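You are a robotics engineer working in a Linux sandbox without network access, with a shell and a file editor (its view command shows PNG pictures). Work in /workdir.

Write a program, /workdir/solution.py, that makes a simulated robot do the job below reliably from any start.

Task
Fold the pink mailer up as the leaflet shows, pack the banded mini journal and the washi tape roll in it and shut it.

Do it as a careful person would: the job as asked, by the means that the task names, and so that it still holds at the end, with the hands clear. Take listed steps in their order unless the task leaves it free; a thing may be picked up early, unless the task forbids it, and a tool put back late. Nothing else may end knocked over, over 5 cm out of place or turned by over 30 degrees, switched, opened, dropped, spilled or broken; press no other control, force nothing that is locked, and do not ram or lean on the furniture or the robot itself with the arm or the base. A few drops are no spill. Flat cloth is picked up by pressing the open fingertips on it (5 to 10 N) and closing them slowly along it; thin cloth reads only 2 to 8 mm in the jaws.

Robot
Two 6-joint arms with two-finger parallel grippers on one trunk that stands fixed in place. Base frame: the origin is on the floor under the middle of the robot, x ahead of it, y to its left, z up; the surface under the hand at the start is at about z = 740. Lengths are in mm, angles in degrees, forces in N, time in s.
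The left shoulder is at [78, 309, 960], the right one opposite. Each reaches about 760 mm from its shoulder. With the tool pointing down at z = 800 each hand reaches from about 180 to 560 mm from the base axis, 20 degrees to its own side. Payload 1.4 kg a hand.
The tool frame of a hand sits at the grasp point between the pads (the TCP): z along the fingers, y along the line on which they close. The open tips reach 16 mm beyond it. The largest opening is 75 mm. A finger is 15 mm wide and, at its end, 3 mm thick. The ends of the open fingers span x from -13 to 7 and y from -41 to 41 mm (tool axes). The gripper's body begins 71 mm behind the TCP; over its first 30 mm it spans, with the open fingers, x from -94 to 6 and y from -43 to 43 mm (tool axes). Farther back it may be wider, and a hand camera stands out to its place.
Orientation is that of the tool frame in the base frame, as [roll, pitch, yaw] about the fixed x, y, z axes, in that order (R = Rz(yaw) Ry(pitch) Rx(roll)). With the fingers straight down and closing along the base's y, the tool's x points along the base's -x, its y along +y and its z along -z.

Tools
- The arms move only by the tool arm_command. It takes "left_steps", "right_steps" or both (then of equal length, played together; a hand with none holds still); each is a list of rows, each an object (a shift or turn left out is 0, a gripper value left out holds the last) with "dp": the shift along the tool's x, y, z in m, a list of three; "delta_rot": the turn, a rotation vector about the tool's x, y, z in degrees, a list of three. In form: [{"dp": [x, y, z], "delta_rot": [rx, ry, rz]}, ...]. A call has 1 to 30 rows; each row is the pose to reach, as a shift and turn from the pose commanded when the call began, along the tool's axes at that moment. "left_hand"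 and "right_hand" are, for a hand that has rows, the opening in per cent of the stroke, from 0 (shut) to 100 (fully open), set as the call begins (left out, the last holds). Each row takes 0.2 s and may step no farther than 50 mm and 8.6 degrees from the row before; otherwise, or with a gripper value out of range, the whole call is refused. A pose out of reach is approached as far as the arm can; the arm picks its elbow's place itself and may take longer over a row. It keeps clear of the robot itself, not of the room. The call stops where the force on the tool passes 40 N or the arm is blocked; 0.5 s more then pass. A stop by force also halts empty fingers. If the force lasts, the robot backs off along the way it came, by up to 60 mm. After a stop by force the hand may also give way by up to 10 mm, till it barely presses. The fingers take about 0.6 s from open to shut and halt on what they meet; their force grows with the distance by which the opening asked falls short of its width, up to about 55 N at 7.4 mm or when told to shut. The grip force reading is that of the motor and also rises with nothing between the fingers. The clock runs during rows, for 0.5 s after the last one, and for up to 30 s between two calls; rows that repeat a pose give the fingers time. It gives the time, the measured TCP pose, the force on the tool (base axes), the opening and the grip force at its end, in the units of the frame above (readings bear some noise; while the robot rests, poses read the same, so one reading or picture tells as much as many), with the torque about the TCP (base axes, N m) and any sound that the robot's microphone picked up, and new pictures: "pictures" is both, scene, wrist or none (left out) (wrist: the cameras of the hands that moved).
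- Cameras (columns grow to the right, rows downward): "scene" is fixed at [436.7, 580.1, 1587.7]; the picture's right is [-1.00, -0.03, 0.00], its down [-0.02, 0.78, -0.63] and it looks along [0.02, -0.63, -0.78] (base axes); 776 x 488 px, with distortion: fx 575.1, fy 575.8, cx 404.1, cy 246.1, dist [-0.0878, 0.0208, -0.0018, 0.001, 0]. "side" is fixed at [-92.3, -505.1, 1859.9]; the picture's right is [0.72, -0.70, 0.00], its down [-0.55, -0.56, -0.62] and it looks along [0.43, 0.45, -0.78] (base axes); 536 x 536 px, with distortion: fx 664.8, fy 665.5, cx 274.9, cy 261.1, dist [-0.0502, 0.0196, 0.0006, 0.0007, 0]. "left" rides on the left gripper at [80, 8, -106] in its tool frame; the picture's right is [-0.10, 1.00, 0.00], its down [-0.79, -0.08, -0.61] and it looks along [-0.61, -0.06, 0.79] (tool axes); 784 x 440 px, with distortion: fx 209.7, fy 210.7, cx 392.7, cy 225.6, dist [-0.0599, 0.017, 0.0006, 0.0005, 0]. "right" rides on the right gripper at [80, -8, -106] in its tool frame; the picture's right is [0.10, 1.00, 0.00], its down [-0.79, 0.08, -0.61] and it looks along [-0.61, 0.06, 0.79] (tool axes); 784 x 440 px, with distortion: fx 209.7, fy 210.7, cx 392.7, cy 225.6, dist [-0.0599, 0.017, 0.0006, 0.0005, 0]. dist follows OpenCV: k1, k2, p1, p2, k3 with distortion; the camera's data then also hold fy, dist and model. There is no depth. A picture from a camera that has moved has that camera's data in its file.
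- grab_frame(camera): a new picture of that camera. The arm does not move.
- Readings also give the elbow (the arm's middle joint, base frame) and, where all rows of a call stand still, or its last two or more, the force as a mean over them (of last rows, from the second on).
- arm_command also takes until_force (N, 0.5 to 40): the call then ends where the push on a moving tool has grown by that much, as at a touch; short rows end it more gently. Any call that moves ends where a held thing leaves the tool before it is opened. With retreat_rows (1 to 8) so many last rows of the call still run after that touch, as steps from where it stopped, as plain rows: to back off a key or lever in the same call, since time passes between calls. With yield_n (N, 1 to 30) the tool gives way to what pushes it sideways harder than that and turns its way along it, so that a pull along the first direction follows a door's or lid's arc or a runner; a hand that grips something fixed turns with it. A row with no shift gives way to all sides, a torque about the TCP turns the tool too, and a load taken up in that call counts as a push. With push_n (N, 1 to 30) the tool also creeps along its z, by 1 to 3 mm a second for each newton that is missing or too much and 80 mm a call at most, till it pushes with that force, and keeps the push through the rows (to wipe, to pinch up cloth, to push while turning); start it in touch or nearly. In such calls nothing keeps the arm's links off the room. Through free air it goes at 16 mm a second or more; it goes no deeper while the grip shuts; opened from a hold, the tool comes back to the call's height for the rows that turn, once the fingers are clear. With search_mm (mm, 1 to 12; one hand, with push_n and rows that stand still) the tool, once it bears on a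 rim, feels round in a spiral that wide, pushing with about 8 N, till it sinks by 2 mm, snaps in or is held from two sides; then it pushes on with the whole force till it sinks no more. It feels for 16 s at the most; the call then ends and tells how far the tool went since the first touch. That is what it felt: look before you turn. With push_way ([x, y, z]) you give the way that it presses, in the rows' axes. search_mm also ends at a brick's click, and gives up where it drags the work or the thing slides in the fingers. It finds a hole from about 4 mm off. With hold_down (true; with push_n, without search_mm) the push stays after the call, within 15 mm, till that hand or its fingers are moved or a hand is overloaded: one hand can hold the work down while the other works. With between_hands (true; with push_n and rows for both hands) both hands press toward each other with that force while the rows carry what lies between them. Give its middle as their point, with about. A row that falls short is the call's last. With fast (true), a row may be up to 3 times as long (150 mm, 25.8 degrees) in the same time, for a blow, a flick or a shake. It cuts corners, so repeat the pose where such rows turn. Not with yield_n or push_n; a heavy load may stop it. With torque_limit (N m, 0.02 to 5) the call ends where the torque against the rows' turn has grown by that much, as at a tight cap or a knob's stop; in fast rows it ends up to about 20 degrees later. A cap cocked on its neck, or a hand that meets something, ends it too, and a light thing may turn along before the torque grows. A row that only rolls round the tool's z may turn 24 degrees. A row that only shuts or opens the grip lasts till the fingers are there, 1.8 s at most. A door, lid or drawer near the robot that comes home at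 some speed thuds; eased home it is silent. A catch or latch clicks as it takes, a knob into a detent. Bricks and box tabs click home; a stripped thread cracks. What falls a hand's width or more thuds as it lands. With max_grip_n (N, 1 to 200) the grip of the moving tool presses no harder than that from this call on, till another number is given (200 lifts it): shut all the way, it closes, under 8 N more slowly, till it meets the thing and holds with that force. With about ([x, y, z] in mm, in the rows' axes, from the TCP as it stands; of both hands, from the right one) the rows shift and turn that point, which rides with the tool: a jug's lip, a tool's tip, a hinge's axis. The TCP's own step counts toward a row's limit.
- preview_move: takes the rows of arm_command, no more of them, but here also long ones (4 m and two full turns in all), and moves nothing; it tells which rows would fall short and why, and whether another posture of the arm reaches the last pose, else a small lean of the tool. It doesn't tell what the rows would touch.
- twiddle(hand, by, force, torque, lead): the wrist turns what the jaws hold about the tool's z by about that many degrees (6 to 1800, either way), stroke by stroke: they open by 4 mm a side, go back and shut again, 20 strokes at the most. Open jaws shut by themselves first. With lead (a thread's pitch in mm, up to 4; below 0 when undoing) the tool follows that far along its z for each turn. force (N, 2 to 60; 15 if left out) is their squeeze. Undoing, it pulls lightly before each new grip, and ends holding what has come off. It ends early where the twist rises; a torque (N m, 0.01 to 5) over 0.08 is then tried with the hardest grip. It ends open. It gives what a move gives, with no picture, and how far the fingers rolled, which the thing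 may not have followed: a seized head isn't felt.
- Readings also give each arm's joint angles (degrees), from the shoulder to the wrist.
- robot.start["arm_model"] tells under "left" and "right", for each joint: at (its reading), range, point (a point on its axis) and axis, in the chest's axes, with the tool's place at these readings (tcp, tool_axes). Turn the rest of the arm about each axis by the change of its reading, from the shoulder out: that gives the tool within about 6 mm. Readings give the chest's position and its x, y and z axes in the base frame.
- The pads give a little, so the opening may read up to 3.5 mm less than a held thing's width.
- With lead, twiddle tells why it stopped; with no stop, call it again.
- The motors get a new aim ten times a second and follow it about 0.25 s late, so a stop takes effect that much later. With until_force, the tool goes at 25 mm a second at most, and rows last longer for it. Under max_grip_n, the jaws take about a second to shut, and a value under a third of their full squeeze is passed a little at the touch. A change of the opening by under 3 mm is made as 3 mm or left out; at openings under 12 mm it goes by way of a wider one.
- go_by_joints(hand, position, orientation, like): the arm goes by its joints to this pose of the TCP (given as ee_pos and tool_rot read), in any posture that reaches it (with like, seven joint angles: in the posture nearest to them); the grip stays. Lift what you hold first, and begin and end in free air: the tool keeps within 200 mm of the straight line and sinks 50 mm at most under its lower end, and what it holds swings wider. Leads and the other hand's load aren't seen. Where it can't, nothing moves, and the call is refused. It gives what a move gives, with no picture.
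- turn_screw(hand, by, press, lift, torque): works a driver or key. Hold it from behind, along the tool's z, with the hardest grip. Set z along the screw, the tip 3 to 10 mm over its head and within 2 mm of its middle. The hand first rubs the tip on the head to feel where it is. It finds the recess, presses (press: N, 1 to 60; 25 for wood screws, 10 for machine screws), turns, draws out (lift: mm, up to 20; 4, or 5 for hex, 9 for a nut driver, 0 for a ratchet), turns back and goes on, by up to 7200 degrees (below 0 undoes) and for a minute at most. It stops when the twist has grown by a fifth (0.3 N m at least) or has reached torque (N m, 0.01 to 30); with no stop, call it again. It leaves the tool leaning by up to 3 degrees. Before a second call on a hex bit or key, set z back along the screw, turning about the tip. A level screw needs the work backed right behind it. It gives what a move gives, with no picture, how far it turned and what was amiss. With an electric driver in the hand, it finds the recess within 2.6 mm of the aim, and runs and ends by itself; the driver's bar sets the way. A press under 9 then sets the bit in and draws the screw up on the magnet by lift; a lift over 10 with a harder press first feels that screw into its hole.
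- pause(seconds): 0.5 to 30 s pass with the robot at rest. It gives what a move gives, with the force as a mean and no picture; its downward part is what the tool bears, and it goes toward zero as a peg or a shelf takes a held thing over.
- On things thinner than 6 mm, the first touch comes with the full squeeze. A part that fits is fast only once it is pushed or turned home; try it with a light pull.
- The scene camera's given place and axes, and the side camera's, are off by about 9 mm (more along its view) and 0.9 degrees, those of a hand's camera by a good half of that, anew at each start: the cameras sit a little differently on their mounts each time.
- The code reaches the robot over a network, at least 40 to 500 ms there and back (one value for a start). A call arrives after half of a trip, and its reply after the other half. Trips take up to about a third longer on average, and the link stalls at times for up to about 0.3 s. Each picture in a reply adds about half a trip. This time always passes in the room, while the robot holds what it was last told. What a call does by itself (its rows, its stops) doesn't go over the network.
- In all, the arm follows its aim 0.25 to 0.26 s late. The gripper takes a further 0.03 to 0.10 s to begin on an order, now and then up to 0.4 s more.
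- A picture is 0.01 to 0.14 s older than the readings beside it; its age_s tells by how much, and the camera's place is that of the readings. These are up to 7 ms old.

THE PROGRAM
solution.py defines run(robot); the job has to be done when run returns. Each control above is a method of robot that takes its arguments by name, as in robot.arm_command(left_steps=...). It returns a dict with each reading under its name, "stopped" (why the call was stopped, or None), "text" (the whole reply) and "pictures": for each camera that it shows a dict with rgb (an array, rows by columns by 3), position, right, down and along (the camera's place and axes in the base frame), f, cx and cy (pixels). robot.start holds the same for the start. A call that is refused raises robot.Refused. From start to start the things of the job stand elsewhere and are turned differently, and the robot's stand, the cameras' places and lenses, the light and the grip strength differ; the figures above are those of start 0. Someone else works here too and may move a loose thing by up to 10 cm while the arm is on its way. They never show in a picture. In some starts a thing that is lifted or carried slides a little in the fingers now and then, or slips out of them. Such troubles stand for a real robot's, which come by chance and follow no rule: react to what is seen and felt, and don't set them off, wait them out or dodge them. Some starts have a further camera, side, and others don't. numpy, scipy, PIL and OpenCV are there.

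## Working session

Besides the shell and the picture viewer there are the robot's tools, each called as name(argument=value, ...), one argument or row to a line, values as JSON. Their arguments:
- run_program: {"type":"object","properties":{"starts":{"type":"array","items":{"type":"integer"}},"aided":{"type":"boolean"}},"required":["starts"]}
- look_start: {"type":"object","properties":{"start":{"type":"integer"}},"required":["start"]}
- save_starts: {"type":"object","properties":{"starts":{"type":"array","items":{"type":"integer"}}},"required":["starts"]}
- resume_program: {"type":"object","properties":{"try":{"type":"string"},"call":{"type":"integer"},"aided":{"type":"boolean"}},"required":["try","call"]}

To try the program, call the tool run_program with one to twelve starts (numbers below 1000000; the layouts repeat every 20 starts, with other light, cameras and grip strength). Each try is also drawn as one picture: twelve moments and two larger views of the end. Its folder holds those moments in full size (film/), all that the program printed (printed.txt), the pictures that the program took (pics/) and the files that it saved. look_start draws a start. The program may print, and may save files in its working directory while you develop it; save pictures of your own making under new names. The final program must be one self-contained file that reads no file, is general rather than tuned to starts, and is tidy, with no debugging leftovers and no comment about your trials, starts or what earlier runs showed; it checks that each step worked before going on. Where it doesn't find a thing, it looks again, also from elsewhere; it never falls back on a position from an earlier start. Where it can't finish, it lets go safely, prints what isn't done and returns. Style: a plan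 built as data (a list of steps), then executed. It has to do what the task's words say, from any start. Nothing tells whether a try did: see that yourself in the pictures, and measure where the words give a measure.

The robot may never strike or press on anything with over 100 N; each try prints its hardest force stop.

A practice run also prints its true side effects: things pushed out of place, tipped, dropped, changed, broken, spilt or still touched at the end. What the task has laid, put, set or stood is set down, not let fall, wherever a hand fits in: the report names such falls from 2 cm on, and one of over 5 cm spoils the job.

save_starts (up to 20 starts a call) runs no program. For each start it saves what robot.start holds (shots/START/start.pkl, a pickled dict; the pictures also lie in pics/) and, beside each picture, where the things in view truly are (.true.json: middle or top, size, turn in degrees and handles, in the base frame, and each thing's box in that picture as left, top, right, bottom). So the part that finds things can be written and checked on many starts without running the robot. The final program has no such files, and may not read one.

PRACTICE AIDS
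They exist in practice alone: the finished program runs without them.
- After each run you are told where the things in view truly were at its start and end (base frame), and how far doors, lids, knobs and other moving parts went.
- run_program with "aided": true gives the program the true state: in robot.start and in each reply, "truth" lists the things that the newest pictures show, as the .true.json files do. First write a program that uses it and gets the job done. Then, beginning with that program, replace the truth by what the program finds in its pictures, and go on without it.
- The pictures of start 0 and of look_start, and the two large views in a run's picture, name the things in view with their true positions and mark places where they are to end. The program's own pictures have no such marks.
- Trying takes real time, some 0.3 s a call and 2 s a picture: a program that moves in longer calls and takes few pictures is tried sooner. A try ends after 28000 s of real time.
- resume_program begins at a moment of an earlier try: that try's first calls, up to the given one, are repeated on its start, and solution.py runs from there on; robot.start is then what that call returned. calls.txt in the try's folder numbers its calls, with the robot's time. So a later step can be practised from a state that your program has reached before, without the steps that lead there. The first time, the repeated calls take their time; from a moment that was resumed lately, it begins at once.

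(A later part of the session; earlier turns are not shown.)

```bash
cd /workdir && cat src/a_core.py src/b_model.py
```

```text
import re
from collections import Counter, namedtuple
from contextlib import suppress
from functools import cached_property
from itertools import product

import cv2
import numpy as np
from scipy.linalg import block_diag, expm
from scipy.spatial import cKDTree
from scipy.spatial.transform import Rotation

TABLE = 740.0
HANDS = ('left', 'right')
SIDE = {'left': -1, 'right': 1}
OTHER = {'left': 'right', 'right': 'left'}


class Trouble(Exception):
    """A step did not go as it should."""


# ---------------------------------------------------------------- frames

def rot(x=0.0, y=0.0, z=0.0):
    """Rigid motion that turns by a rotation vector in degrees."""
    T = np.eye(4)
    T[:3, :3] = cv2.Rodrigues(np.radians([x, y, z]))[0]
    return T


def shift(x=0.0, y=0.0, z=0.0):
    T = np.eye(4)
    T[:3, 3] = x, y, z
    return T


def turn_of(T):
    return np.degrees(Rotation.from_matrix(T[..., :3, :3]).as_rotvec())


def nudged(T, step):
    """T shifted by step[:3] and turned about its own origin by step[3:], both along the outer axes."""
    return shift(*(T[:3, 3] + step[:3])) @ rot(*step[3:]) @ shift(*-T[:3, 3]) @ T


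def gap(A, B):
    """The step that nudges A onto B."""
    return np.r_[B[:3, 3] - A[:3, 3], turn_of(B[:3, :3] @ A[:3, :3].T)]


def apply(T, points):
    return np.asarray(points, float) @ T[:3, :3].T + T[:3, 3]


def on_table(x, y, yaw):
    return shift(x, y, TABLE) @ rot(z=yaw)


def place_of(T):
    return np.array([T[0, 3], T[1, 3], np.degrees(np.arctan2(T[1, 0], T[0, 0]))])


def sin(degrees):
    return np.sin(np.radians(degrees))


def cos(degrees):
    return np.cos(np.radians(degrees))


inv = np.linalg.inv


# ---------------------------------------------------------------- the arms

DOWN = np.diag([-1.0, 1, -1, 1])
JOINT_LOW = np.array([-148, -88, 2, -88, 2, -118.0])
JOINT_HIGH = np.array([173, 118, 175, 88, 178, 118.0])
JOINT_REST = np.array([0, 0, 90, 90, 90, 0.0])
STIFFNESS = np.array([80, 80, 80, 10, 10, 10.0]) * 1000
FLEX = np.array([0.05, 0.05, 0.05, 0.43, 0.6, 0.43]) / 1000
PIVOTS = np.array([[60, 0, 919.1], [80, 0, 960], [80, 0, 1224], [325, 0, 1284], [325, 0, 1210], [325, 0, 1210]])
TCP_AT_REST = np.array([281, 0, 1043.7])
WRIST = np.array([-44, 0, -166.3])
TIP = np.array([7.0, 0, 16])
BEAM = np.array([[-100, -400, 800], [172, 400, 895]])
SHOULDER = np.array([70, 300, 945])
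STROKE = 75.0


def forward(hand, q):
    """Tool pose at joint angles q, with each joint's pivot and axis."""
    s = -SIDE[hand]
    axes = np.array([[0, 0, -s], [0, 1, 0], [0, 1, 0], [0, 1, 0], [s, 0, 0], [0, 0, s]], float)
    T, pivots, turned = np.eye(4), [], []
    for pivot, axis, angle in zip(PIVOTS + [0, 300 * s, 0], axes, q - JOINT_REST):
        pivots.append(apply(T, pivot))
        turned.append(T[:3, :3] @ axis)
        T = T @ shift(*pivot) @ rot(*axis * angle) @ shift(*-pivot)
    return T @ shift(*TCP_AT_REST + [0, 300 * s, 0]) @ DOWN, np.array(pivots), np.array(turned)


def inverse(hand, T):
    """Joint angles for tool poses T, and the reach that the arm has to spare there."""
    s = -SIDE[hand]
    R = T[..., :3, :3]
    wrist = T[..., :3, 3] + R @ WRIST - [60, 300 * s, 960]
    swing = np.arctan2(wrist[..., 1], wrist[..., 0])
    c, n = np.cos(swing)[..., None], np.sin(swing)[..., None]
    Q = R @ DOWN[:3, :3]
    out, across = c * Q[..., 0, :] + n * Q[..., 1, :], c * Q[..., 1, :] - n * Q[..., 0, :]
    pitch = np.arctan2(out[..., 2], Q[..., 2, 2])
    x = np.hypot(wrist[..., 0], wrist[..., 1]) - 20 + 74 * np.sin(pitch)
    z = wrist[..., 2] + 74 * np.cos(pitch)
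    upper, fore, span = 264, np.hypot(245, 60), np.hypot(x, z)
    bend = np.arccos(np.clip((span ** 2 - upper ** 2 - fore ** 2) / (2 * upper * fore), -1, 1))
    shoulder = np.arctan2(x, z) - np.arctan2(fore * np.sin(bend), upper + fore * np.cos(bend))
    elbow = bend + np.arctan2(60, 245)
    q = [-s * swing, shoulder, elbow, pitch - shoulder - elbow + np.pi,
         np.pi / 2 - s * np.arcsin(np.clip(across[..., 2], -1, 1)), s * np.arctan2(across[..., 0], across[..., 1])]
    return np.degrees(np.stack(q, -1)), upper + fore - span


def joint_torques(hand, q, push):
    """The torques in N mm with which the joints exert the wrench push, and those that the arm's weight puts on them."""
    T, pivots, axes = forward(hand, q)
    weights = ((12, pivots[1:3].mean(0), 2), (8.3, pivots[2:4].mean(0), 3), (8, pivots[4], 4), (6, apply(T, [-44, 0, -90]), 6))
    moments = sum(np.cross(at - pivots, [0, 0, -weight]) * (np.arange(6) < joints)[:, None] for weight, at, joints in weights)
    return np.sum(axes * (np.cross(T[:3, 3] - pivots, push[:3]) + push[3:]), 1), np.sum(axes * moments, 1)


def digging(hand, T, way):
    """By how much friction presses a fingertip that slides along way into the table, for each newton of it."""
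    T, pivots, axes = forward(hand, inverse(hand, T)[0])
    speeds = np.cross(axes, apply(T, TIP) - pivots)
    give = speeds[:, 2] / STIFFNESS @ speeds
    return give @ way / give[2]


def hand_shape(width):
    """The gripper, its camera and the wrist as balls (x, y, z, radius) in the tool frame."""
    balls = []
    for z, back, thick in ((14, -2, 3), (7, -11, 4), (0, -20, 5), (-11, -35, 8), (-22, -50, 12), (-33, -98, 15), (-48, -98, 20)):
        r = thick / 2
        for x in np.linspace(back + r, 7 - r, 2 + int((7 - back) / 12)):
            balls += [(x, s * (width / 2 + r), z - r + 2, r) for s in (-1, 1)]
    balls += [(x, y, -86, 16) for x in np.linspace(-80, -8, 4) for y in np.linspace(-29, 29, 4)]
    balls += [(x, 0, -120, 8) for x in (5, 20, 35, 50, 65)]
    return np.array(balls + [(86, 0, -118, 19), (-44, 0, -125, 34), (-44, 0, -166, 42)])


BULK = hand_shape(STROKE)[-24:]


def arm_shape(hand, q, width):
    T, pivots, axes = forward(hand, q)
    balls = hand_shape(width)
    balls[:, :3] = apply(T, balls[:, :3])
    motor = [np.r_[pivots[4] + axes[4] * -SIDE[hand] * k, 36] for k in (35, 65)]
    span = pivots[3] - pivots[2]
    knee = pivots[2] + 0.27 * span + 0.18 * np.cross(span, axes[2])
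    forearm = np.c_[np.vstack([np.linspace(pivots[3], knee, 5), (knee + pivots[2]) / 2]), [38, 38, 38, 40, 46, 48]]
    return np.vstack([balls, motor, forearm])


def off_block(points, block):
    """How far points lie outside a block between two corners; below zero inside it."""
    beyond = np.maximum(block[0] - points, points - block[1])
    return np.linalg.norm(np.maximum(beyond, 0), axis=-1) + np.minimum(beyond.max(-1), 0)


def off_trunk(points):
    """How far points lie from the beam that bears the arms, and from the shoulders."""
    x, y, z = np.moveaxis(points, -1, 0)
    return np.minimum(off_block(points, BEAM), np.linalg.norm(np.stack([x, np.abs(y), z], -1) - SHOULDER, axis=-1) - 65)


def bulk(poses):
    """The balls of the gripper's body, the camera and the wrist at these poses: their places and radii."""
    return np.einsum('...ij,kj->...ki', poses[..., :3, :3], BULK[:, :3]) + poses[..., None, :3, 3], BULK[:, 3]


def leeways(hand, poses):
    """How easily an arm takes each of these poses, in degrees or the like; below zero it can't."""
    poses = np.asarray(poses)
    (q, spare), (points, radii) = inverse(hand, poses), bulk(poses)
    return np.min([(q - JOINT_LOW).min(-1), (JOINT_HIGH - q).min(-1), spare / 2, (off_trunk(points) - radii).min(-1) / 3], 0)


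def leeway(hand, poses):
    return leeways(hand, poses).min()


class Arm:
    """What is known of one arm: its calibration, its last command and its last readings."""

    def __init__(self, hand, reply):
        self.hand = hand
        self.calibrate(np.zeros(18))
        self.lag = np.zeros(6)
        self.read(reply)
        self.forget()

    def calibrate(self, errors):
        """errors: of the arm's foot, of its joints' zeros and of its camera's mount, six of each."""
        foot = shift(*PIVOTS[0] - [0, 300 * SIDE[self.hand], 0])
        self.errors, self.zero = errors, errors[6:12]
        self.foot, self.mount = nudged(foot, errors[:6]) @ inv(foot), nudged(np.eye(4), errors[12:])

    def read(self, reply):
        self.reading = shift(*reply[self.hand + '_ee_pos'])
        self.reading[:3, :3] = Rotation.from_euler('xyz', reply[self.hand + '_tool_rot'], degrees=True).as_matrix()
        self.q = inverse(self.hand, self.reading)[0]
        self.width = reply[self.hand + '_width']
        self.force = np.array(reply[self.hand + '_contact_force'])

    def forget(self):
        """Take the place where the arm stands as its command."""
        self.push, self.agreed = np.zeros(6), False
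        self.command, self.aim = self.reading.copy(), self.pose

    def bend(self, q, push):
        exerted, weight = joint_torques(self.hand, q, push)
        return self.zero + FLEX * (weight - exerted)

    def place(self, q, push=np.zeros(6)):
        """Where the tool truly is when the joints read q."""
        return self.foot @ forward(self.hand, q + self.bend(q, push))[0]

    def joints(self, T, push=np.zeros(6)):
        """What the joints read when the tool truly is at T."""
        q = inverse(self.hand, inv(self.foot) @ T)[0]
        return q - self.bend(q, push)

    @property
    def pose(self):
        return self.place(self.q, self.push)

    def pushed(self, force):
        """The waypoint where the tool is aimed, with force added to its push."""
        return self.aim, self.push + pushing(self.aim, force)[1]

    def order(self, aim, push):
        """The command under which the soft joints hold the tool at aim while it exerts the wrench push."""
        q = self.joints(aim, push)
        q = q + np.degrees(joint_torques(self.hand, q, push)[0] / STIFFNESS) + self.lag
        return forward(self.hand, np.clip(q, JOINT_LOW, JOINT_HIGH))[0]


def pushing(T, force, at=TIP):
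    """A waypoint where the tool exerts force (base axes) at its point at."""
    force = np.asarray(force, float)
    return T, np.r_[force, np.cross(T[:3, :3] @ at, force)]


class Rig:
    """Moves the two arms in true base coordinates."""

    def __init__(self, robot):
        self.robot = robot
        self.reply = robot.start
        self.clicks = 0
        self.arms = {hand: Arm(hand, robot.start) for hand in HANDS}

    def __getitem__(self, hand):
        return self.arms[hand]

    def take(self, reply):
        self.reply = reply
        self.clicks += sum(line.count('click') for line in reply['text'].splitlines() if line.startswith('heard'))
        for arm in self.arms.values():
            arm.read(reply)

    def wait(self, seconds):
        self.take(self.robot.pause(seconds=seconds))

    def rows(self, paths, speed, spin):
        """Cut the paths, which have equally many waypoints, into rows (command, aim, push) that keep time."""
        rows = {hand: [(self[hand].command, self[hand].aim, self[hand].push)] for hand in paths}
        for points in zip(*paths.values()):
            legs, count = {}, 1
            for hand, point in zip(paths, points):
                command, aim, push = rows[hand][-1]
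                goal, wrench = point if isinstance(point, tuple) else (point, np.zeros(6))
                step, pace = gap(aim, goal), gap(command, self[hand].order(goal, wrench))
                count = max(np.linalg.norm(step[:3]) / (0.2 * speed), np.linalg.norm(step[3:]) / (0.2 * spin),
                            np.linalg.norm(pace[:3]) / min(40, 8 + 0.2 * speed), np.linalg.norm(pace[3:]) / 7, count)
                legs[hand] = aim, step, push, wrench, gap(self[hand].order(aim, push), command)
            for k in np.linspace(0, 1, int(np.ceil(count)) + 1)[1:]:
                for hand, (aim, step, push, wrench, slack) in legs.items():
                    T, w = nudged(aim, step * k), push + (wrench - push) * k
                    rows[hand].append((nudged(self[hand].order(T, w), slack * (1 - k)), T, w))
        return {hand: part[1:] for hand, part in rows.items()}

    def move(self, paths, speed=100, spin=30, dwell=0, width=None, **options):
        """Follow waypoints {hand: [pose or pushing(...)]} in straight lines; True if nothing stopped the arms."""
        longest = max(map(len, paths.values()))
        rows = self.rows({hand: path + path[-1:] * (longest - len(path)) for hand, path in paths.items()}, speed, spin)
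        count = max(map(len, rows.values()))
        for hand, part in rows.items():
            rows[hand] = part + part[-1:] * dwell
            if width is not None:
                options[hand + '_hand'] = float(np.clip(width / STROKE * 100, 0, 100))
        for first in range(0, count + dwell, 30):
            for hand, part in rows.items():
                steps = [inv(self[hand].command) @ row[0] for row in part[first:first + 30]]
                options[hand + '_steps'] = [{'dp': (D[:3, 3] / 1000).tolist(), 'delta_rot': turn_of(D).tolist()} for D in steps]
            self.take(self.robot.arm_command(**options))
            for hand, part in rows.items():
                self[hand].command, self[hand].aim, self[hand].push = part[first:first + 30][-1]
            why = self.reply['stopped']
            if why or 'out of reach' in self.reply['text']:
                self.recover(rows)
                if why and 'left the tool' in why:
                    done = min(first + int(re.search(r'row (\d+)', why + ' row 1').group(1)), count + dwell) - 1
                    return self.move({hand: [row[1:] for row in part[done:]] for hand, part in rows.items()}, speed, spin)
                return False
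        return True

    def recover(self, moved):
        """After a stop all commands lapse: a hand that stood pressing presses again."""
        lapsed = [arm for arm in self.arms.values() if self.reply['stopped'] or arm.hand in moved]
        pressing = {arm.hand: [(arm.aim, arm.push)] for arm in lapsed if arm.hand not in moved and arm.push.any()}
        for arm in lapsed:
            self.agree(arm.hand)
        if pressing:
            self.move(pressing, speed=60)

    def agree(self, hand):
        """Command the pose where the arm stands in full, so that the robot counts later steps from the same pose."""
        arm = self[hand]
        arm.forget()
        with suppress(self.robot.Refused):
            turn = Rotation.from_matrix(arm.command[:3, :3]).as_euler('xyz', degrees=True)
            self.take(self.robot.go_by_joints(hand=hand, position=arm.command[:3, 3].tolist(), orientation=turn.tolist(), like=self.reply[hand + '_joint angles']))
            arm.agreed = True
        print('  agreed', hand, arm.agreed, gap(arm.command, arm.reading), self.reply['stopped'])  #dev

    def learn_lag(self, hand, gain=0.8):
        arm = self[hand]
        miss = arm.joints(arm.aim, arm.push) - arm.q
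        arm.lag = np.clip(arm.lag + gain * miss, -5, 5)
        return np.linalg.norm(apply(arm.pose, TIP) - apply(arm.aim, TIP))

    def settle(self, hand, within=1.5):
        """In free air, bring the fingertips to where they are aimed."""
        for _ in range(3):
            if self.learn_lag(hand) < within:
                break
            self.move({hand: [self[hand].aim]})

    def clearance(self, hand, path, things):
        """At each of the joint angles in path, the room that the arm has from things, the table, the beam and the other arm."""
        other = self[OTHER[hand]]
        far, room = arm_shape(other.hand, inverse(other.hand, other.pose)[0], other.width), []
        for q in path:
            balls = arm_shape(hand, q, self[hand].width)
            at, radius = balls[:, :3], balls[:, 3]
            between = np.linalg.norm(at[:, None] - far[:, :3], axis=2) - far[:, 3] - 15
            room.append(np.min([things(at), at[:, 2] - TABLE - 5, off_trunk(at), between.min(1)] - radius, 1))
        return np.array(room)

    def route(self, hand, goal, things):
        """Joint angles along a way to goal that keeps clear, or at least as clear as its ends are."""
        start, out = self[hand].aim, -SIDE[hand]
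        ends = [inverse(hand, T)[0] for T in (start, goal)]
        first, last = self.clearance(hand, ends, things) - 2

        def detours(T):
            moves = [(0, 0, 0), (0, 0, 35), -45 * T[:3, 2], (0, 30 * out, 10), (0, 65 * out, 12), (0, 50 * out, 35), (0, 0, 80),
                     (0, 90 * out, 60), (30, 0, 140), (-50, 60 * out, 120), (20, 140 * out, 120), (0, 60 * out, 220)]
            return [(np.abs(m).sum(), inverse(hand, shift(*m) @ T)[0]) for m in moves if not any(m) or leeway(hand, [shift(*m) @ T]) > 0]

        best = None
        for (_, a), (_, b) in sorted(product(detours(start), detours(goal)), key=lambda pair: pair[0][0] + pair[1][0]):
            knots = ends[0], a, b, ends[1]
            path = [q for p, r in zip(knots, knots[1:]) for q in np.linspace(p, r, 1 + int(np.ceil(np.abs(r - p).max() / 3)))[1:]]
            path = path or ends[1:]
            gone = np.cumsum(np.abs(np.diff([ends[0]] + path, axis=0)).max(1))[:, None]
            wanted = np.minimum(18, np.minimum(first + gone / 2, last + (gone[-1] - gone) / 2))
            lack = (wanted - self.clearance(hand, path, things)).max()
            if best is None or lack < best[0]:
                best = lack, path
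            if lack <= 0:
                break
        (best[0] > 0 or min(*first, *last) < 0) and print('  route lack %.0f' % best[0], first + 2, last + 2)  #dev
        return best[1]

    def travel(self, hand, goal, things, width=None):
        """Take a hand through free air to the pose goal; things gives the room round points."""
        if leeway(hand, [goal]) < -4:
            raise Trouble('the %s hand cannot reach its place' % hand)
        if not self[hand].agreed:
            self.agree(hand)
        poses, path = [forward(hand, q)[0] for q in self.route(hand, goal, things)], [self[hand].aim]
        for T, following in zip(poses, poses[1:]):
            step = gap(path[-1], following)
            if np.linalg.norm(step[:3]) > 38 or np.linalg.norm(step[3:]) > 7:
                path.append(T)
        if not self.move({hand: path[1:] + poses[-1:]}, speed=200, spin=36, width=width):
            raise Trouble('the %s arm was stopped on its way' % hand)
        self.learn_lag(hand)


# ---------------------------------------------------------------- the mailer
# Its frame: origin in the middle of the floor, x to the right, y toward the lid.
# A panel's frame: x along its crease, y away from it, z out of its inner face.

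CARD = 3.0


def crease(x, y, heading):
    return shift(x, y) @ rot(z=heading - 90)


def mirrored(half):
    return half + [(-x, y) for x, y in half[::-1]]


def panel_table():
    """name: (parent, crease in the parent's frame, outline)"""
    ear = [(3.5, 0), (3.5, 45), (6.5, 48), (39.5, 48), (54.5, 22), (56, 0)]
    wing = [(3.5, 0), (6.5, 13), (16.5, 28), (32.5, 41), (45.5, 49.5), (75.5, 49.5), (92.5, 0)]
    table = {
        'floor': (None, shift(z=CARD / 2), mirrored([(88.3, -51.5), (88.3, 51.5)])),
        'front': ('floor', crease(0, -51.5, -90), mirrored([(85, 0), (85, 57.5), (10, 57.5), (7, 50.5), (2, 47.7)])),
        'back': ('floor', crease(0, 51.5, 90), mirrored([(85, 0), (85, 58)])),
        'lid': ('back', crease(0, 58, 90), mirrored([(77, 0), (77, 100)])),
        'flap': ('lid', crease(0, 100, 90), mirrored([(73, 0), (73, 31.5), (70.3, 41.5), (63, 48.8), (53, 51.5)]))}
    for side, s in SIDE.items():
        out = 90 - 90 * s
        table.update({
            side + ' front ear': ('front', crease(-85 * s, 0, 180 - out), [(s * x, y) for x, y in ear]),
            side + ' back ear': ('back', crease(85 * s, 0, out), [(-s * x, y) for x, y in ear]),
            side + ' wing': ('lid', crease(77 * s, 0, out), [(-s * x, y) for x, y in wing]),
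            side + ' outer': ('floor', crease(88.3 * s, 0, out), mirrored([(53, 0), (53, 57.9)])),
            side + ' top': (side + ' outer', crease(0, 57.9, 90), mirrored([(49, 0), (49, 6.9)])),
            side + ' inner': (side + ' top', crease(0, 6.9, 90), mirrored([(49, 0), (45.5, 56.9), (8.5, 56.9), (8.5, 59.9)]))})
    return table


PANELS = panel_table()
CREASES = [name for name in PANELS if name != 'floor']


def dots_on(outline, step=7):
    outline = np.array(outline, np.float32)
    grid = np.mgrid[-90:91:step, -52:101:step].reshape(2, -1).T
    inside = [p for p in grid if cv2.pointPolygonTest(outline, (float(p[0]), float(p[1])), False) > 0]
    rim = [p for a, b in zip(outline, np.roll(outline, 1, 0)) for p in np.linspace(a, b, 2 + int(np.linalg.norm(b - a) / step))]
    dots = np.array(inside + rim)
    return np.c_[dots, np.zeros(len(dots))]


CORNERS = {name: np.c_[outline, np.zeros(len(outline))] for name, (_, _, outline) in PANELS.items()}
DOTS = {name: dots_on(outline) for name, (_, _, outline) in PANELS.items()}


class Mailer:
    """Where the mailer lies and how far each crease is folded."""

    def __init__(self, frame, angles=None):
        self.frame = frame
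        self.angles = dict(angles or dict.fromkeys(CREASES, 0.0))

    def folded(self, changes):
        return Mailer(self.frame, {**self.angles, **changes})

    def placed(self, x, y, yaw, pitch=0, roll=0, lift=0):
        """The same mailer at a stance: its lowest corner is lift above the table."""
        box = Mailer(rot(z=yaw) @ rot(y=roll) @ rot(x=pitch), self.angles)
        box.frame = shift(x, y, TABLE + CARD / 2 + lift - box.corners()[:, 2].min()) @ box.frame
        return box

    def stance(self):
        pitch, roll, yaw = Rotation.from_matrix(self.frame[:3, :3]).as_euler('xyz', degrees=True)
        return np.array([*self.frame[:2, 3], yaw, pitch, roll, self.corners()[:, 2].min() - TABLE - CARD / 2])

    def toward(self, other, share):
        angles = {name: angle + share * (other.angles[name] - angle) for name, angle in self.angles.items()}
        return Mailer(self.frame, angles).placed(*self.stance() + share * (other.stance() - self.stance()))

    def hinge(self, name):
        """The frame that a panel would have with its own crease flat."""
        parent, place, _ = PANELS[name]
        return (self.frame if parent is None else self.panel(parent)) @ place

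    def panel(self, name):
        return self.hinge(name) @ rot(x=self.angles.get(name, 0))

    def panels(self):
        frames = {None: self.frame}
        for name, (parent, place, _) in PANELS.items():
            frames[name] = frames[parent] @ place @ rot(x=self.angles.get(name, 0))
        return frames

    def dots(self, table=DOTS):
        frames = self.panels()
        return np.vstack([apply(frames[name], table[name]) for name in PANELS])

    def corners(self):
        return self.dots(CORNERS)

    def corners_of(self, name):
        return apply(self.panel(name), CORNERS[name])


def upright(angle, lean, camera):
    """Tool turn in a crease's frame: the fingers lie in the plane at angle about the crease, the wrist
    leans toward the camera's side by lean, and that side is +x or -x."""
    T = np.eye(4)
    T[:3, 2] = -camera * sin(lean), -cos(lean), 0
    T[:3, 0] = camera * cos(lean), -sin(lean), 0
    T[:3, 1] = np.cross(T[:3, 2], T[:3, 0])
    return rot(x=angle) @ T


def leaning(hand, heading, lean, spin=0):
    """Tool turn in the mailer's frame: the wrist leans to the front (heading 0) or to the hand's own side (90);
    the camera is on that side, turned further by spin."""
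    return rot(z=heading * SIDE[hand]) @ rot(x=lean) @ rot(z=90 + spin * SIDE[hand]) @ DOWN


def tip_at(point, turn, across=0.0):
    """Tool pose with a fingertip, across off the tool's middle, at point."""
    return shift(*point) @ turn @ shift(*-(TIP + [0, across, 0]))


def polar(along, radius, angle):
    return np.array([along, radius * cos(angle), radius * sin(angle)])
```

```bash
cd /workdir && cat src/d1_bench.py src/dev.py; grep -n "def " src/d_skills.py
```

```text
# ---------------------------------------------------------------- looking and getting about

TRAIL = 100
FIXTURES = {'board': (shift(), np.array([[-50, -90, -50], [50, 90, 20]])),
            'leaflet': (rot(x=LEAFLET_SLOPE), np.array([[-210, -5, -120], [210, 300, 0]]))}


def back_off(T, distance):
    return T @ shift(z=-distance)


def down(force):
    return np.array([0, 0, -force])


def require(condition, complaint):
    if not condition:
        raise Trouble(complaint)


class Bench:
    """The robot, and what it knows of the table before it."""

    def __init__(self, robot):
        self.rig = Rig(robot)
        self.eyes = Eyes(self.rig)
        self.box = self.seen = Mailer(np.eye(4))
        self.fixtures, self.grips, self.pins = {}, {}, set()
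        self.hold = self.taken = None

    def level(self):
        return on_table(*place_of(self.box.frame))

    def room(self, points, names=FIXTURES):
        """How far points are from the order board with its items, and from the leaflet."""
        room = np.full(np.shape(points)[:-1], 500.0)
        for name in set(names) & set(self.fixtures):
            room = np.minimum(room, off_block(apply(inv(self.fixtures[name] @ FIXTURES[name][0]), points), FIXTURES[name][1]))
        return room

    def obstacles(self, names=FIXTURES):
        """A function that tells how far points are from the mailer and from these fixtures."""
        card = cKDTree(self.box.dots())
        return lambda points: np.minimum(card.query(points)[0], self.room(points, names))

    def reach(self, hand, pose, width=None):
        self.rig.travel(hand, pose, self.obstacles(), width)

    def approach(self, hand, pose, width=None):
        """Reach a pose that depends on the mailer and look from there, till the mailer is where it was thought to be."""
        for _ in range(3):
            aimed = pose()
            self.reach(hand, aimed, width)
            self.look(hand)
            if np.linalg.norm(gap(aimed, pose())) < 20:
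                return
            if not self.clear(hand):
                self.draw_back(hand)
                self.look(hand)
        raise Trouble('the mailer does not stay in place')

    def clear(self, hand):
        return self.rig.clearance(hand, [inverse(hand, self.rig[hand].pose)[0]], self.obstacles()).min() > 10

    def draw_back(self, hand):
        T = self.rig[hand].pose
        way = [back_off(T, 45), shift(z=35) @ back_off(T, 45)]
        self.go(hand, *[pose if leeway(hand, [pose]) > 0 else shift(z=20) @ T for pose in way], speed=60)

    def swung(self, hand, T):
        """The pose turned about the vertical through the fingertips by as little as brings it well within reach."""
        tip, angles = shift(*apply(T, TIP)), np.arange(-14, 15)
        poses = np.array([tip @ rot(z=angle) @ inv(tip) @ T for angle in angles])
        return poses[np.argmax(np.minimum(leeways(hand, poses), 8) - np.abs(angles) / 4)]

    def go(self, hand, *waypoints, **options):
        return self.rig.move({hand: list(waypoints)}, **options)

    def park(self, hand, distance=190):
        """Wait beside the mailer, with the camera on it."""
        y = np.clip(self.box.frame[1, 3] - SIDE[hand] * distance, -330, 470)
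        self.reach(hand, tip_at((np.interp(y, (380, 470), (355, 300)), y, TABLE + 150), rot(x=10 * SIDE[hand]) @ DOWN))

    def look(self, hand=None):
        """See how the mailer stands and is folded; the camera of the hand that is to work on it counts most."""
        views = self.eyes.views(trusted=hand)
        aloft = (self.rig[hand].pose for hand, (name, _) in self.grips.items() if name not in ('lid', 'front'))
        box = follow(self.box, self.seen, views, next(aloft, None), [name for name, _ in self.grips.values()])
        require(support(box, views) > 0.58, 'the mailer does not look as it should')
        self.box = self.seen = box
        self.grips = {hand: (name, inv(self.box.panel(name)) @ self.rig[hand].pose) for hand, (name, _) in self.grips.items()}

    def spot(self, name, seek, middle, step):
        """The frame of a thing that seek(views) finds near middle; if need be the right hand looks from further places."""
        earlier = []
        for x, y in middle + step * np.array([(0, 0), (1, 0), (-1, 0), (0, -1), (0, 1)]):
            lean = np.interp(x, (300, 600), (0, 30))
            self.reach('right', tip_at((np.clip(x - 10 - 3.3 * lean, 270, 480), y, TABLE + 150), rot(y=-lean) @ DOWN), STROKE)
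            self.go('right', self.rig['right'].aim)
            earlier += self.eyes.views(['right'])
            score, frame = seek(earlier + self.eyes.views(self.eyes.fixed))
            print('  spot', name, round(score, 2), place_of(frame))  #dev
            if score > 0.7:
                return frame
        raise Trouble('the %s is not to be seen' % name)

    def stand(self, box, x, y, *stance):
        """The mailer at a stance, or as much to the left of it as keeps it off the order board."""
        for aside in range(0, 31, 5):
            placed = box.placed(x, y + aside, *stance)
            if self.room(placed.dots(), ['board']).min() > 8:
                break
        return placed

    def lookouts(self, hand, count=8):
        """Unlike poses from which a hand's camera sees most of the flat mailer, in a short round."""
        chance, rim, middle, poses = np.random.default_rng(0), self.box.corners(), 100 - 100 * SIDE[hand], []
        for _ in range(3000):
            point = chance.uniform((280, middle - 160, TABLE + 60), (440, middle + 160, TABLE + 150))
            T = tip_at(point, rot(z=-90) @ leaning(hand, *chance.uniform((0, 0, -130), (120, 55, 60))))
            x, y, z = apply(inv(T @ self.eyes.given[hand]), rim).T
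            seen = (np.abs(x) < 1.8 * z) & (np.abs(y) < z) & ((np.abs(x) > 0.55 * z) | (y < 0))
            if seen.mean() > 0.6:
                balls = apply(T, hand_shape(STROKE)[:, :3])
                if balls[:, 2].min() > TABLE + 55 and self.room(balls, ['leaflet']).min() > 60 and leeway(hand, [T]) > 9:
                    poses.append(T)
        require(len(poses) >= count, 'the %s hand cannot get a view of the mailer' % hand)
        q, chosen = np.vstack([self.rig[hand].q, inverse(hand, np.array(poses))[0]]), [0]
        apart = np.linalg.norm(q[:, None] - q, axis=2)
        for _ in range(count):
            chosen.append(apart[chosen].min(0).argmax())
        for k in range(count):
            chosen[k + 1:] = sorted(chosen[k + 1:], key=apart[chosen[k]].__getitem__)
        return [poses[k - 1] for k in chosen[1:]]

    def find_leaflet(self, views):
        """The leaflet stands behind the mailer and faces the robot."""
        score, frame = PATTERNS['leaflet'].seek(views, 0, (660, 150), 200, self.box)
        print('  leaflet', round(score, 2), place_of(frame))  #dev
        if score > 0.4:
            self.fixtures['leaflet'] = frame

    def survey(self):
        """Find the flat mailer and the leaflet, and calibrate the arms and cameras on the mailer."""
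        eyes = self.eyes
        eyes.reset()
        views = eyes.views()
        self.box = fit(find(self.box, views), views, flat_doubt(15, 5), (24, 16, 8, 4))[0]
        require(sum(eyes.sight(name, view, self.box) for name, view in zip(eyes.given, views)) >= 2, 'the flat mailer is not to be seen')
        self.find_leaflet(views)
        for hand in HANDS[::-1]:
            self.box = eyes.calibrate(self.box)
            self.park(OTHER[hand], 400)
            for pose in self.lookouts(hand):
                with suppress(Trouble):
                    self.reach(hand, pose, STROKE)
                self.go(hand, self.rig[hand].aim)
                if eyes.sight(hand, eyes.view(hand), self.box):
                    self.box = eyes.calibrate(self.box)
                    print('  sight', hand, len(eyes.sightings), np.abs(eyes.miss).max().round(1))  #dev
                else:  #dev
                    print('  NO sight', hand)  #dev
            require(sum(name == hand for name, *_ in eyes.sightings) >= 5, 'the %s camera saw too little of the mailer' % hand)
        self.park('left', 400)
        self.fixtures['board'] = self.spot('order board', lambda views: PATTERNS['board'].seek(views, 4, (400, -150), 260, self.box), (410, -210), 110)
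        views = eyes.views(eyes.fixed)
        require(support(self.box, views) > 0.7, 'the mailer was moved while it was being measured')
        self.seen, eyes.calibrated = self.box, True
        self.find_leaflet(views + eyes.views(HANDS))


# ---------------------------------------------------------------- development only
import pickle, os, sys, time, builtins, traceback
np.set_printoptions(precision=1, suppress=True, linewidth=200)
def print(*a):
    with open('log.txt','a') as f: builtins.print(*a,file=f)
def things(r):
    t=r.get('truth')
    if isinstance(t,dict): t=t.get('things',t)
    return {x['name']:x for x in t or []}
def tname(n):
    return 'pink mailer '+{'front':'front wall','back':'back wall','lid':'lid','flap':'tuck flap'}.get(n,n.replace('wing','lid wing').replace('outer','outer wall').replace('inner','inner wall').replace('top','wall top'))
def short(n): return ''.join(w[0] for w in n.split()) if ' ' in n else n
def true_box(t,box):
    from scipy.optimize import least_squares
    known=[n for n in CREASES if tname(n) in t]; ang={n:t[tname(n)]['now'] if n in known else box.angles[n] for n in CREASES}
    free=[n for n in CREASES if n not in known]
    def make(x): return Mailer(nudged(box.frame,x[:6]),{**ang,**{n:ang[n]+v for n,v in zip(free,x[6:])}})
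    def res(x):
        M=make(x); P=M.panels(); r=[0.02*x]
        if 'pink mailer' in t: r.append(apply(M.frame,[0,0,1.5])-t['pink mailer']['centre']-[0,0,0.3])
        for n in known:
            c=t[tname(n)]; H=P[n]; p=np.array(c['pivot'])-H[:3,3]+[0,0,0.3]; ax=np.array(c['axis'])
            r+=[(p@H[:3,1:3])*0.7,60*np.cross(ax,H[:3,0])]
        return np.concatenate(r)
    return make(least_squares(res,np.zeros(6+len(free)),diff_step=None,x_scale=1,max_nfev=6).x),known
class Spy:
    def __init__(s,robot,n=0): s.r=robot; s.n=n; s.start=robot.start; s.Refused=robot.Refused; s.truth={}
    def __getattr__(s,k):
        def f(**a):
            r=getattr(s.r,k)(**a); s.n+=1
            if k=='grab_frame': s.truth.update(things(r))
            if r.get('stopped'):
                h='left' if 'left hand' in r['stopped'] else 'right'; print(s.n,'STOP',r['stopped'][:70] if 'left the tool' in r['stopped'] else (r['stopped'][:260],r[h+'_ee_pos'],r[h+'_contact_force'],r[h+'_joint angles']))
            for l in r['text'].split('\n'):
                if 'out of reach' in l:
                    h=l.split()[0]; print(s.n,'!! out of reach',h,l[l.find('(row'):][:90],r.get(h+'_ee_pos'),r.get(h+'_tool_rot'))
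                elif 'sound' in l or 'heard' in l: print(s.n,'!!',l[:150])
            return r
        return f
def pack_view(v): return dict(pic={**{k:x for k,x in v.picture.items() if k!='rgb'}},png=cv2.imencode('.png',v.picture['rgb'])[1],pose=v.pose.copy(),doubt=v.doubt,balls=v.balls,white=v.white)
PEEK=''; CHEAT=True
class DevJob(Job):
    def __init__(s,robot,state=None):
        if state: Eyes.__init__=lambda e,rig: setattr(e,'rig',rig)
        Job.__init__(s,Spy(robot)); s.gauge=np.eye(4); s.step=''; s.hold=None; s.cheats=0
        if state:
            d=pickle.load(open('/workdir/runs/%s/st_%d.pkl'%state,'rb')); s.rig.robot.n=state[1]
            for h in HANDS: s.rig[h].agreed=True; s.rig[h].__dict__.update(d[h])
            s.box=s.seen=Mailer(d['frame'],d['angles']); s.__dict__.update(d['more']); s.eyes.__dict__.update(d['eyes'])
        raw=s.eyes.views
        def views(*a,**k):
            s.rig.robot.truth={}; V=raw(*a,**k); s.shots=[pack_view(v) for v in V]; return V
        s.eyes.views=views
    def mark(s,tag=''):
        n=s.rig.robot.n; d={h:s.rig[h].__dict__ for h in HANDS}
        d.update(frame=s.box.frame,angles=s.box.angles,more={k:v for k,v in s.__dict__.items() if k not in ('rig','box','seen','eyes','shots','hold')}|{'hold':s.hold and (s.hold[0].__name__,)+s.hold[1:]},eyes={k:v for k,v in s.eyes.__dict__.items() if k not in ('rig','views')})
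        pickle.dump(d,open('st_%d.pkl'%n,'wb')); print('MARK',n,tag,'t=%.0f'%s.rig.reply['time'],s.box.stance().round().astype(int),' '.join('%s=%.0f'%(short(n),a) for n,a in s.box.angles.items() if abs(a)>2))
    def true(s):
        M,known=true_box(s.rig.robot.truth,Mailer(inv(s.gauge)@s.box.frame,s.box.angles)); return Mailer(s.gauge@M.frame,M.angles),known
    def diff(s,M,known,all=None,least=2.5):
        o=['%s%s%.0f%s'%(short(n),'=' if n in known else '~',M.angles[n],'' if all else '(%.0f)'%s.box.angles[n]) for n in (all or CREASES) if all or abs(M.angles[n]-s.box.angles[n])>=least]
        d=gap(np.eye(4),inv(s.box.frame)@M.frame)
        if np.abs(d).max()>=1.5: o.append('off %s'%d.round().astype(int))
        return o,d
    def peek(s,tag='',hand=None,cam='scene',all=None):
        o=[]
        if PEEK=='all' or s.step in PEEK.split():
            s.rig.robot.truth={}
            for c in cam.split(): s.rig.robot.grab_frame(camera=c)
            o=s.diff(*s.true(),all)[0]
        for h in (hand or '').split():
            a=s.rig[h]; R=s.box.frame[:3,:3].T
            o.append('| err %s F %s w %.1f'%(R@(apply(a.pose,TIP)-apply(a.aim,TIP)),R@a.force,a.width))
        print(' ',s.rig.robot.n,tag,' '.join(o))
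    def survey(s):
        Job.survey(s)
        if s.rig.robot.truth:
            s.gauge=np.eye(4); M=true_box(s.rig.robot.truth,s.box)[0]; M=true_box(s.rig.robot.truth,M)[0].placed(*place_of(M.frame)); s.gauge=s.box.frame@inv(M.frame); print('  gauge',place_of(s.box.frame)-place_of(M.frame),'miss',s.eyes.miss.std().round(2))
    def look(s,hand=None):
        prior,before,grips=s.box,s.seen,dict(s.grips)
        try: Job.look(s,hand)
        except Trouble: s.note(prior,before,grips,hand,'LOST'); raise
        s.note(prior,before,grips,hand,'JUMP %s'%(place_of(s.box.frame)-place_of(prior.frame)) if np.linalg.norm(gap(prior.frame,s.box.frame))>25 else '')
    def note(s,prior,before,grips,hand,tag):
        if not s.rig.robot.truth: return
        M,known=s.true(); o,d=s.diff(M,known,least=4); n=s.rig.robot.n
        pickle.dump(dict(shots=s.shots,prior=(prior.frame,prior.angles),before=(before.frame,before.angles),true=(M.frame,M.angles),known=known,held=bool(grips),grip=next((s.rig[h].pose for h in grips),None),hand=hand,step=s.step),open('look_%04d.pkl'%n,'wb'))
        e={k:np.linalg.norm(M.corners_of(k)-s.box.corners_of(k),axis=1).max() for k in known+['floor']}; k=max(e,key=e.get); far=e['floor']>5
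        print(' ',n,'look %.0f %s'%(e[k],short(k)),' '.join(o),tag,'CHEAT'*bool(CHEAT and e[k]>7))
        if CHEAT and e[k]>7:
            s.cheats+=1; s.box=Mailer(M.frame if far else s.box.frame,M.angles)
            if not s.grips: s.box=s.box.placed(*place_of(s.box.frame))
            s.seen=s.box; s.grips={h:(k,inv(s.box.panel(k))@s.rig[h].pose) for h,(k,_) in s.grips.items()}
def play(robot,state=None,first=None,last=None):
    j=DevJob(robot,state); names=[p.title for p in PLAN]; t0=time.time(); j.troubles=[]
    i0=names.index(first) if first else 0; i1=names.index(last)+1 if last else len(PLAN)
    if isinstance(j.hold,tuple): j.hold=(getattr(Job,j.hold[0]),)+j.hold[1:]
    plan=[p._replace(action=(DevJob.survey,)) if p.title=='survey' else p for p in PLAN[i0:i1]]
    try:
        SETUP(j); left=execute(j,plan); t=j.rig.robot.truth
        builtins.print('LEFT '+left[0].title if left else 'done',j.troubles,j.cheats,'cheats',j.rig.clicks,'clicks %.0fs'%(time.time()-t0))
    except Exception as e:
        print(traceback.format_exc()[-900:]); builtins.print('CRASH',j.step,j.rig.robot.n,repr(e)[:80]); j.eyes.views()
def SETUP(j): pass
9:def flap_grip(side, lean=18, ahead=25, depth=20):
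14:def ear_grip(side, wall, lean, height=32, depth=20):
20:def on_lid(name, along, lid, flap=0):
44:    def __init__(self, frame, side):
47:    def pad(self, width=JAWS):
50:    def finger(self, point, force, slope, width):
54:    def beside(self, out, up, thrust=0, press=0):
58:    def bearing(self, angle, slope, sunk, thrust, width=JAWS):
64:    def under(self, pose):
71:    def __init__(self, box, side):
74:    def jaws(self, tip, slope, width, force=(0, 0), ahead=None, pinch=0):
83:    def astride(self, outer, top, inner, inside, outside, force=0, aside=0):
104:    def insist(self, hand, way, within=2):
112:    def scoop_merit(self):
123:    def line_up(self):
137:    def push(self, way, strides, eases):
139:        def merit(choice):
147:        def finger(stride, out=0, up=0, press=0, thrust=0):
170:    def eased(self, box):
172:        def merit(step):
182:    def bring(self, *goals, press=0, speed=110, spin=30):
198:    def check_grips(self):
202:    def bite(self, hand, name, grip, width, skew=0, run_up=45):
204:        def poses():
220:    def let_go(self, hand):
225:    def pin(self, hand, point, turn, force, brace=(0, 0)):
227:        def pose(height):
237:    def bearing_down(self, hand, T, force, brace=(0, 0)):
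247:    def unpin(self, hand):
252:    def pin_floor(self, hand, x, y, heading, lean=35, force=17):
255:    def pin_wall(self, hand):
257:        def jaws(out, up):
269:    def lift_edge(self, hand, thrust, rows):
282:    def scoop(self, hand):
310:    def lead_flap(self, hand, *rows, speed=50):
321:    def break_top(self, hand):
329:    def lift_wall(self, hand):
336:    def stand_wall(self, hand):
338:        def finger(angle, force=0, aside=0):
359:    def poke_ear(self, hand, wall):
365:        def finger(angle, radius=33, force=0):
385:    def take_lid(self, hand):
399:    def steady_back(self, hand, *place):
405:    def right_front(self):
407:        def finger(angle, force=0, off=4):
420:    def roll_wall(self, hand):
459:    def press_wall(self, hand):
461:        def finger(height):
470:    def seat_tab(self, hand, clicks):
474:        def pinch(height, force, pinch=0):
495:    def take_flap(self, hand):
504:    def crease_flap(self, hand):
508:    def twist_wall(self, wall):
527:    def prepare_wall(self, hand):
534:    def roll_right_wall(self):
538:    def take_front(self, hand):
541:    def fetch(self, *place):
556:    def lean_lid(self, hand):
558:        def finger(angle, off, force=0):
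574:    def seek_item(self, name, views, middle, span):
583:    def grasp(self, name, frame):
587:        def pose(turn, lean, skew):
590:        def ease(way):
598:    def pick(self, name):
621:    def pack(self, name):
625:        def over(height, x=item.place):
628:        def carry(*poses, speed):
648:    def check_item(self, name):
651:    def packed(self, name):
658:    def pin_contents(self, hand, *turn):
661:    def fold_wing(self, hand, goal=158):
665:        def finger(angle, radius=40, force=0):
684:    def bend_tuck(self, hand, goal=122):
688:        def finger(angle, width, force):
713:    def crimp_tuck(self, hand):
715:        def jaws(lid, flap, up=0, width=None):
738:    def shut_lid(self, hand):
744:        def jaws(point, tilt, across, force):
747:        def astride(lid, flap, force, off=0):
755:        def on_top(lid, tilt, width, force, off=0):
781:    def press_lid(self, hand):
791:    def wait_clear(self):
794:    def change_hold(self, hold):
809:    def withdraw(self, hand):
821:    def regroup(self):
```

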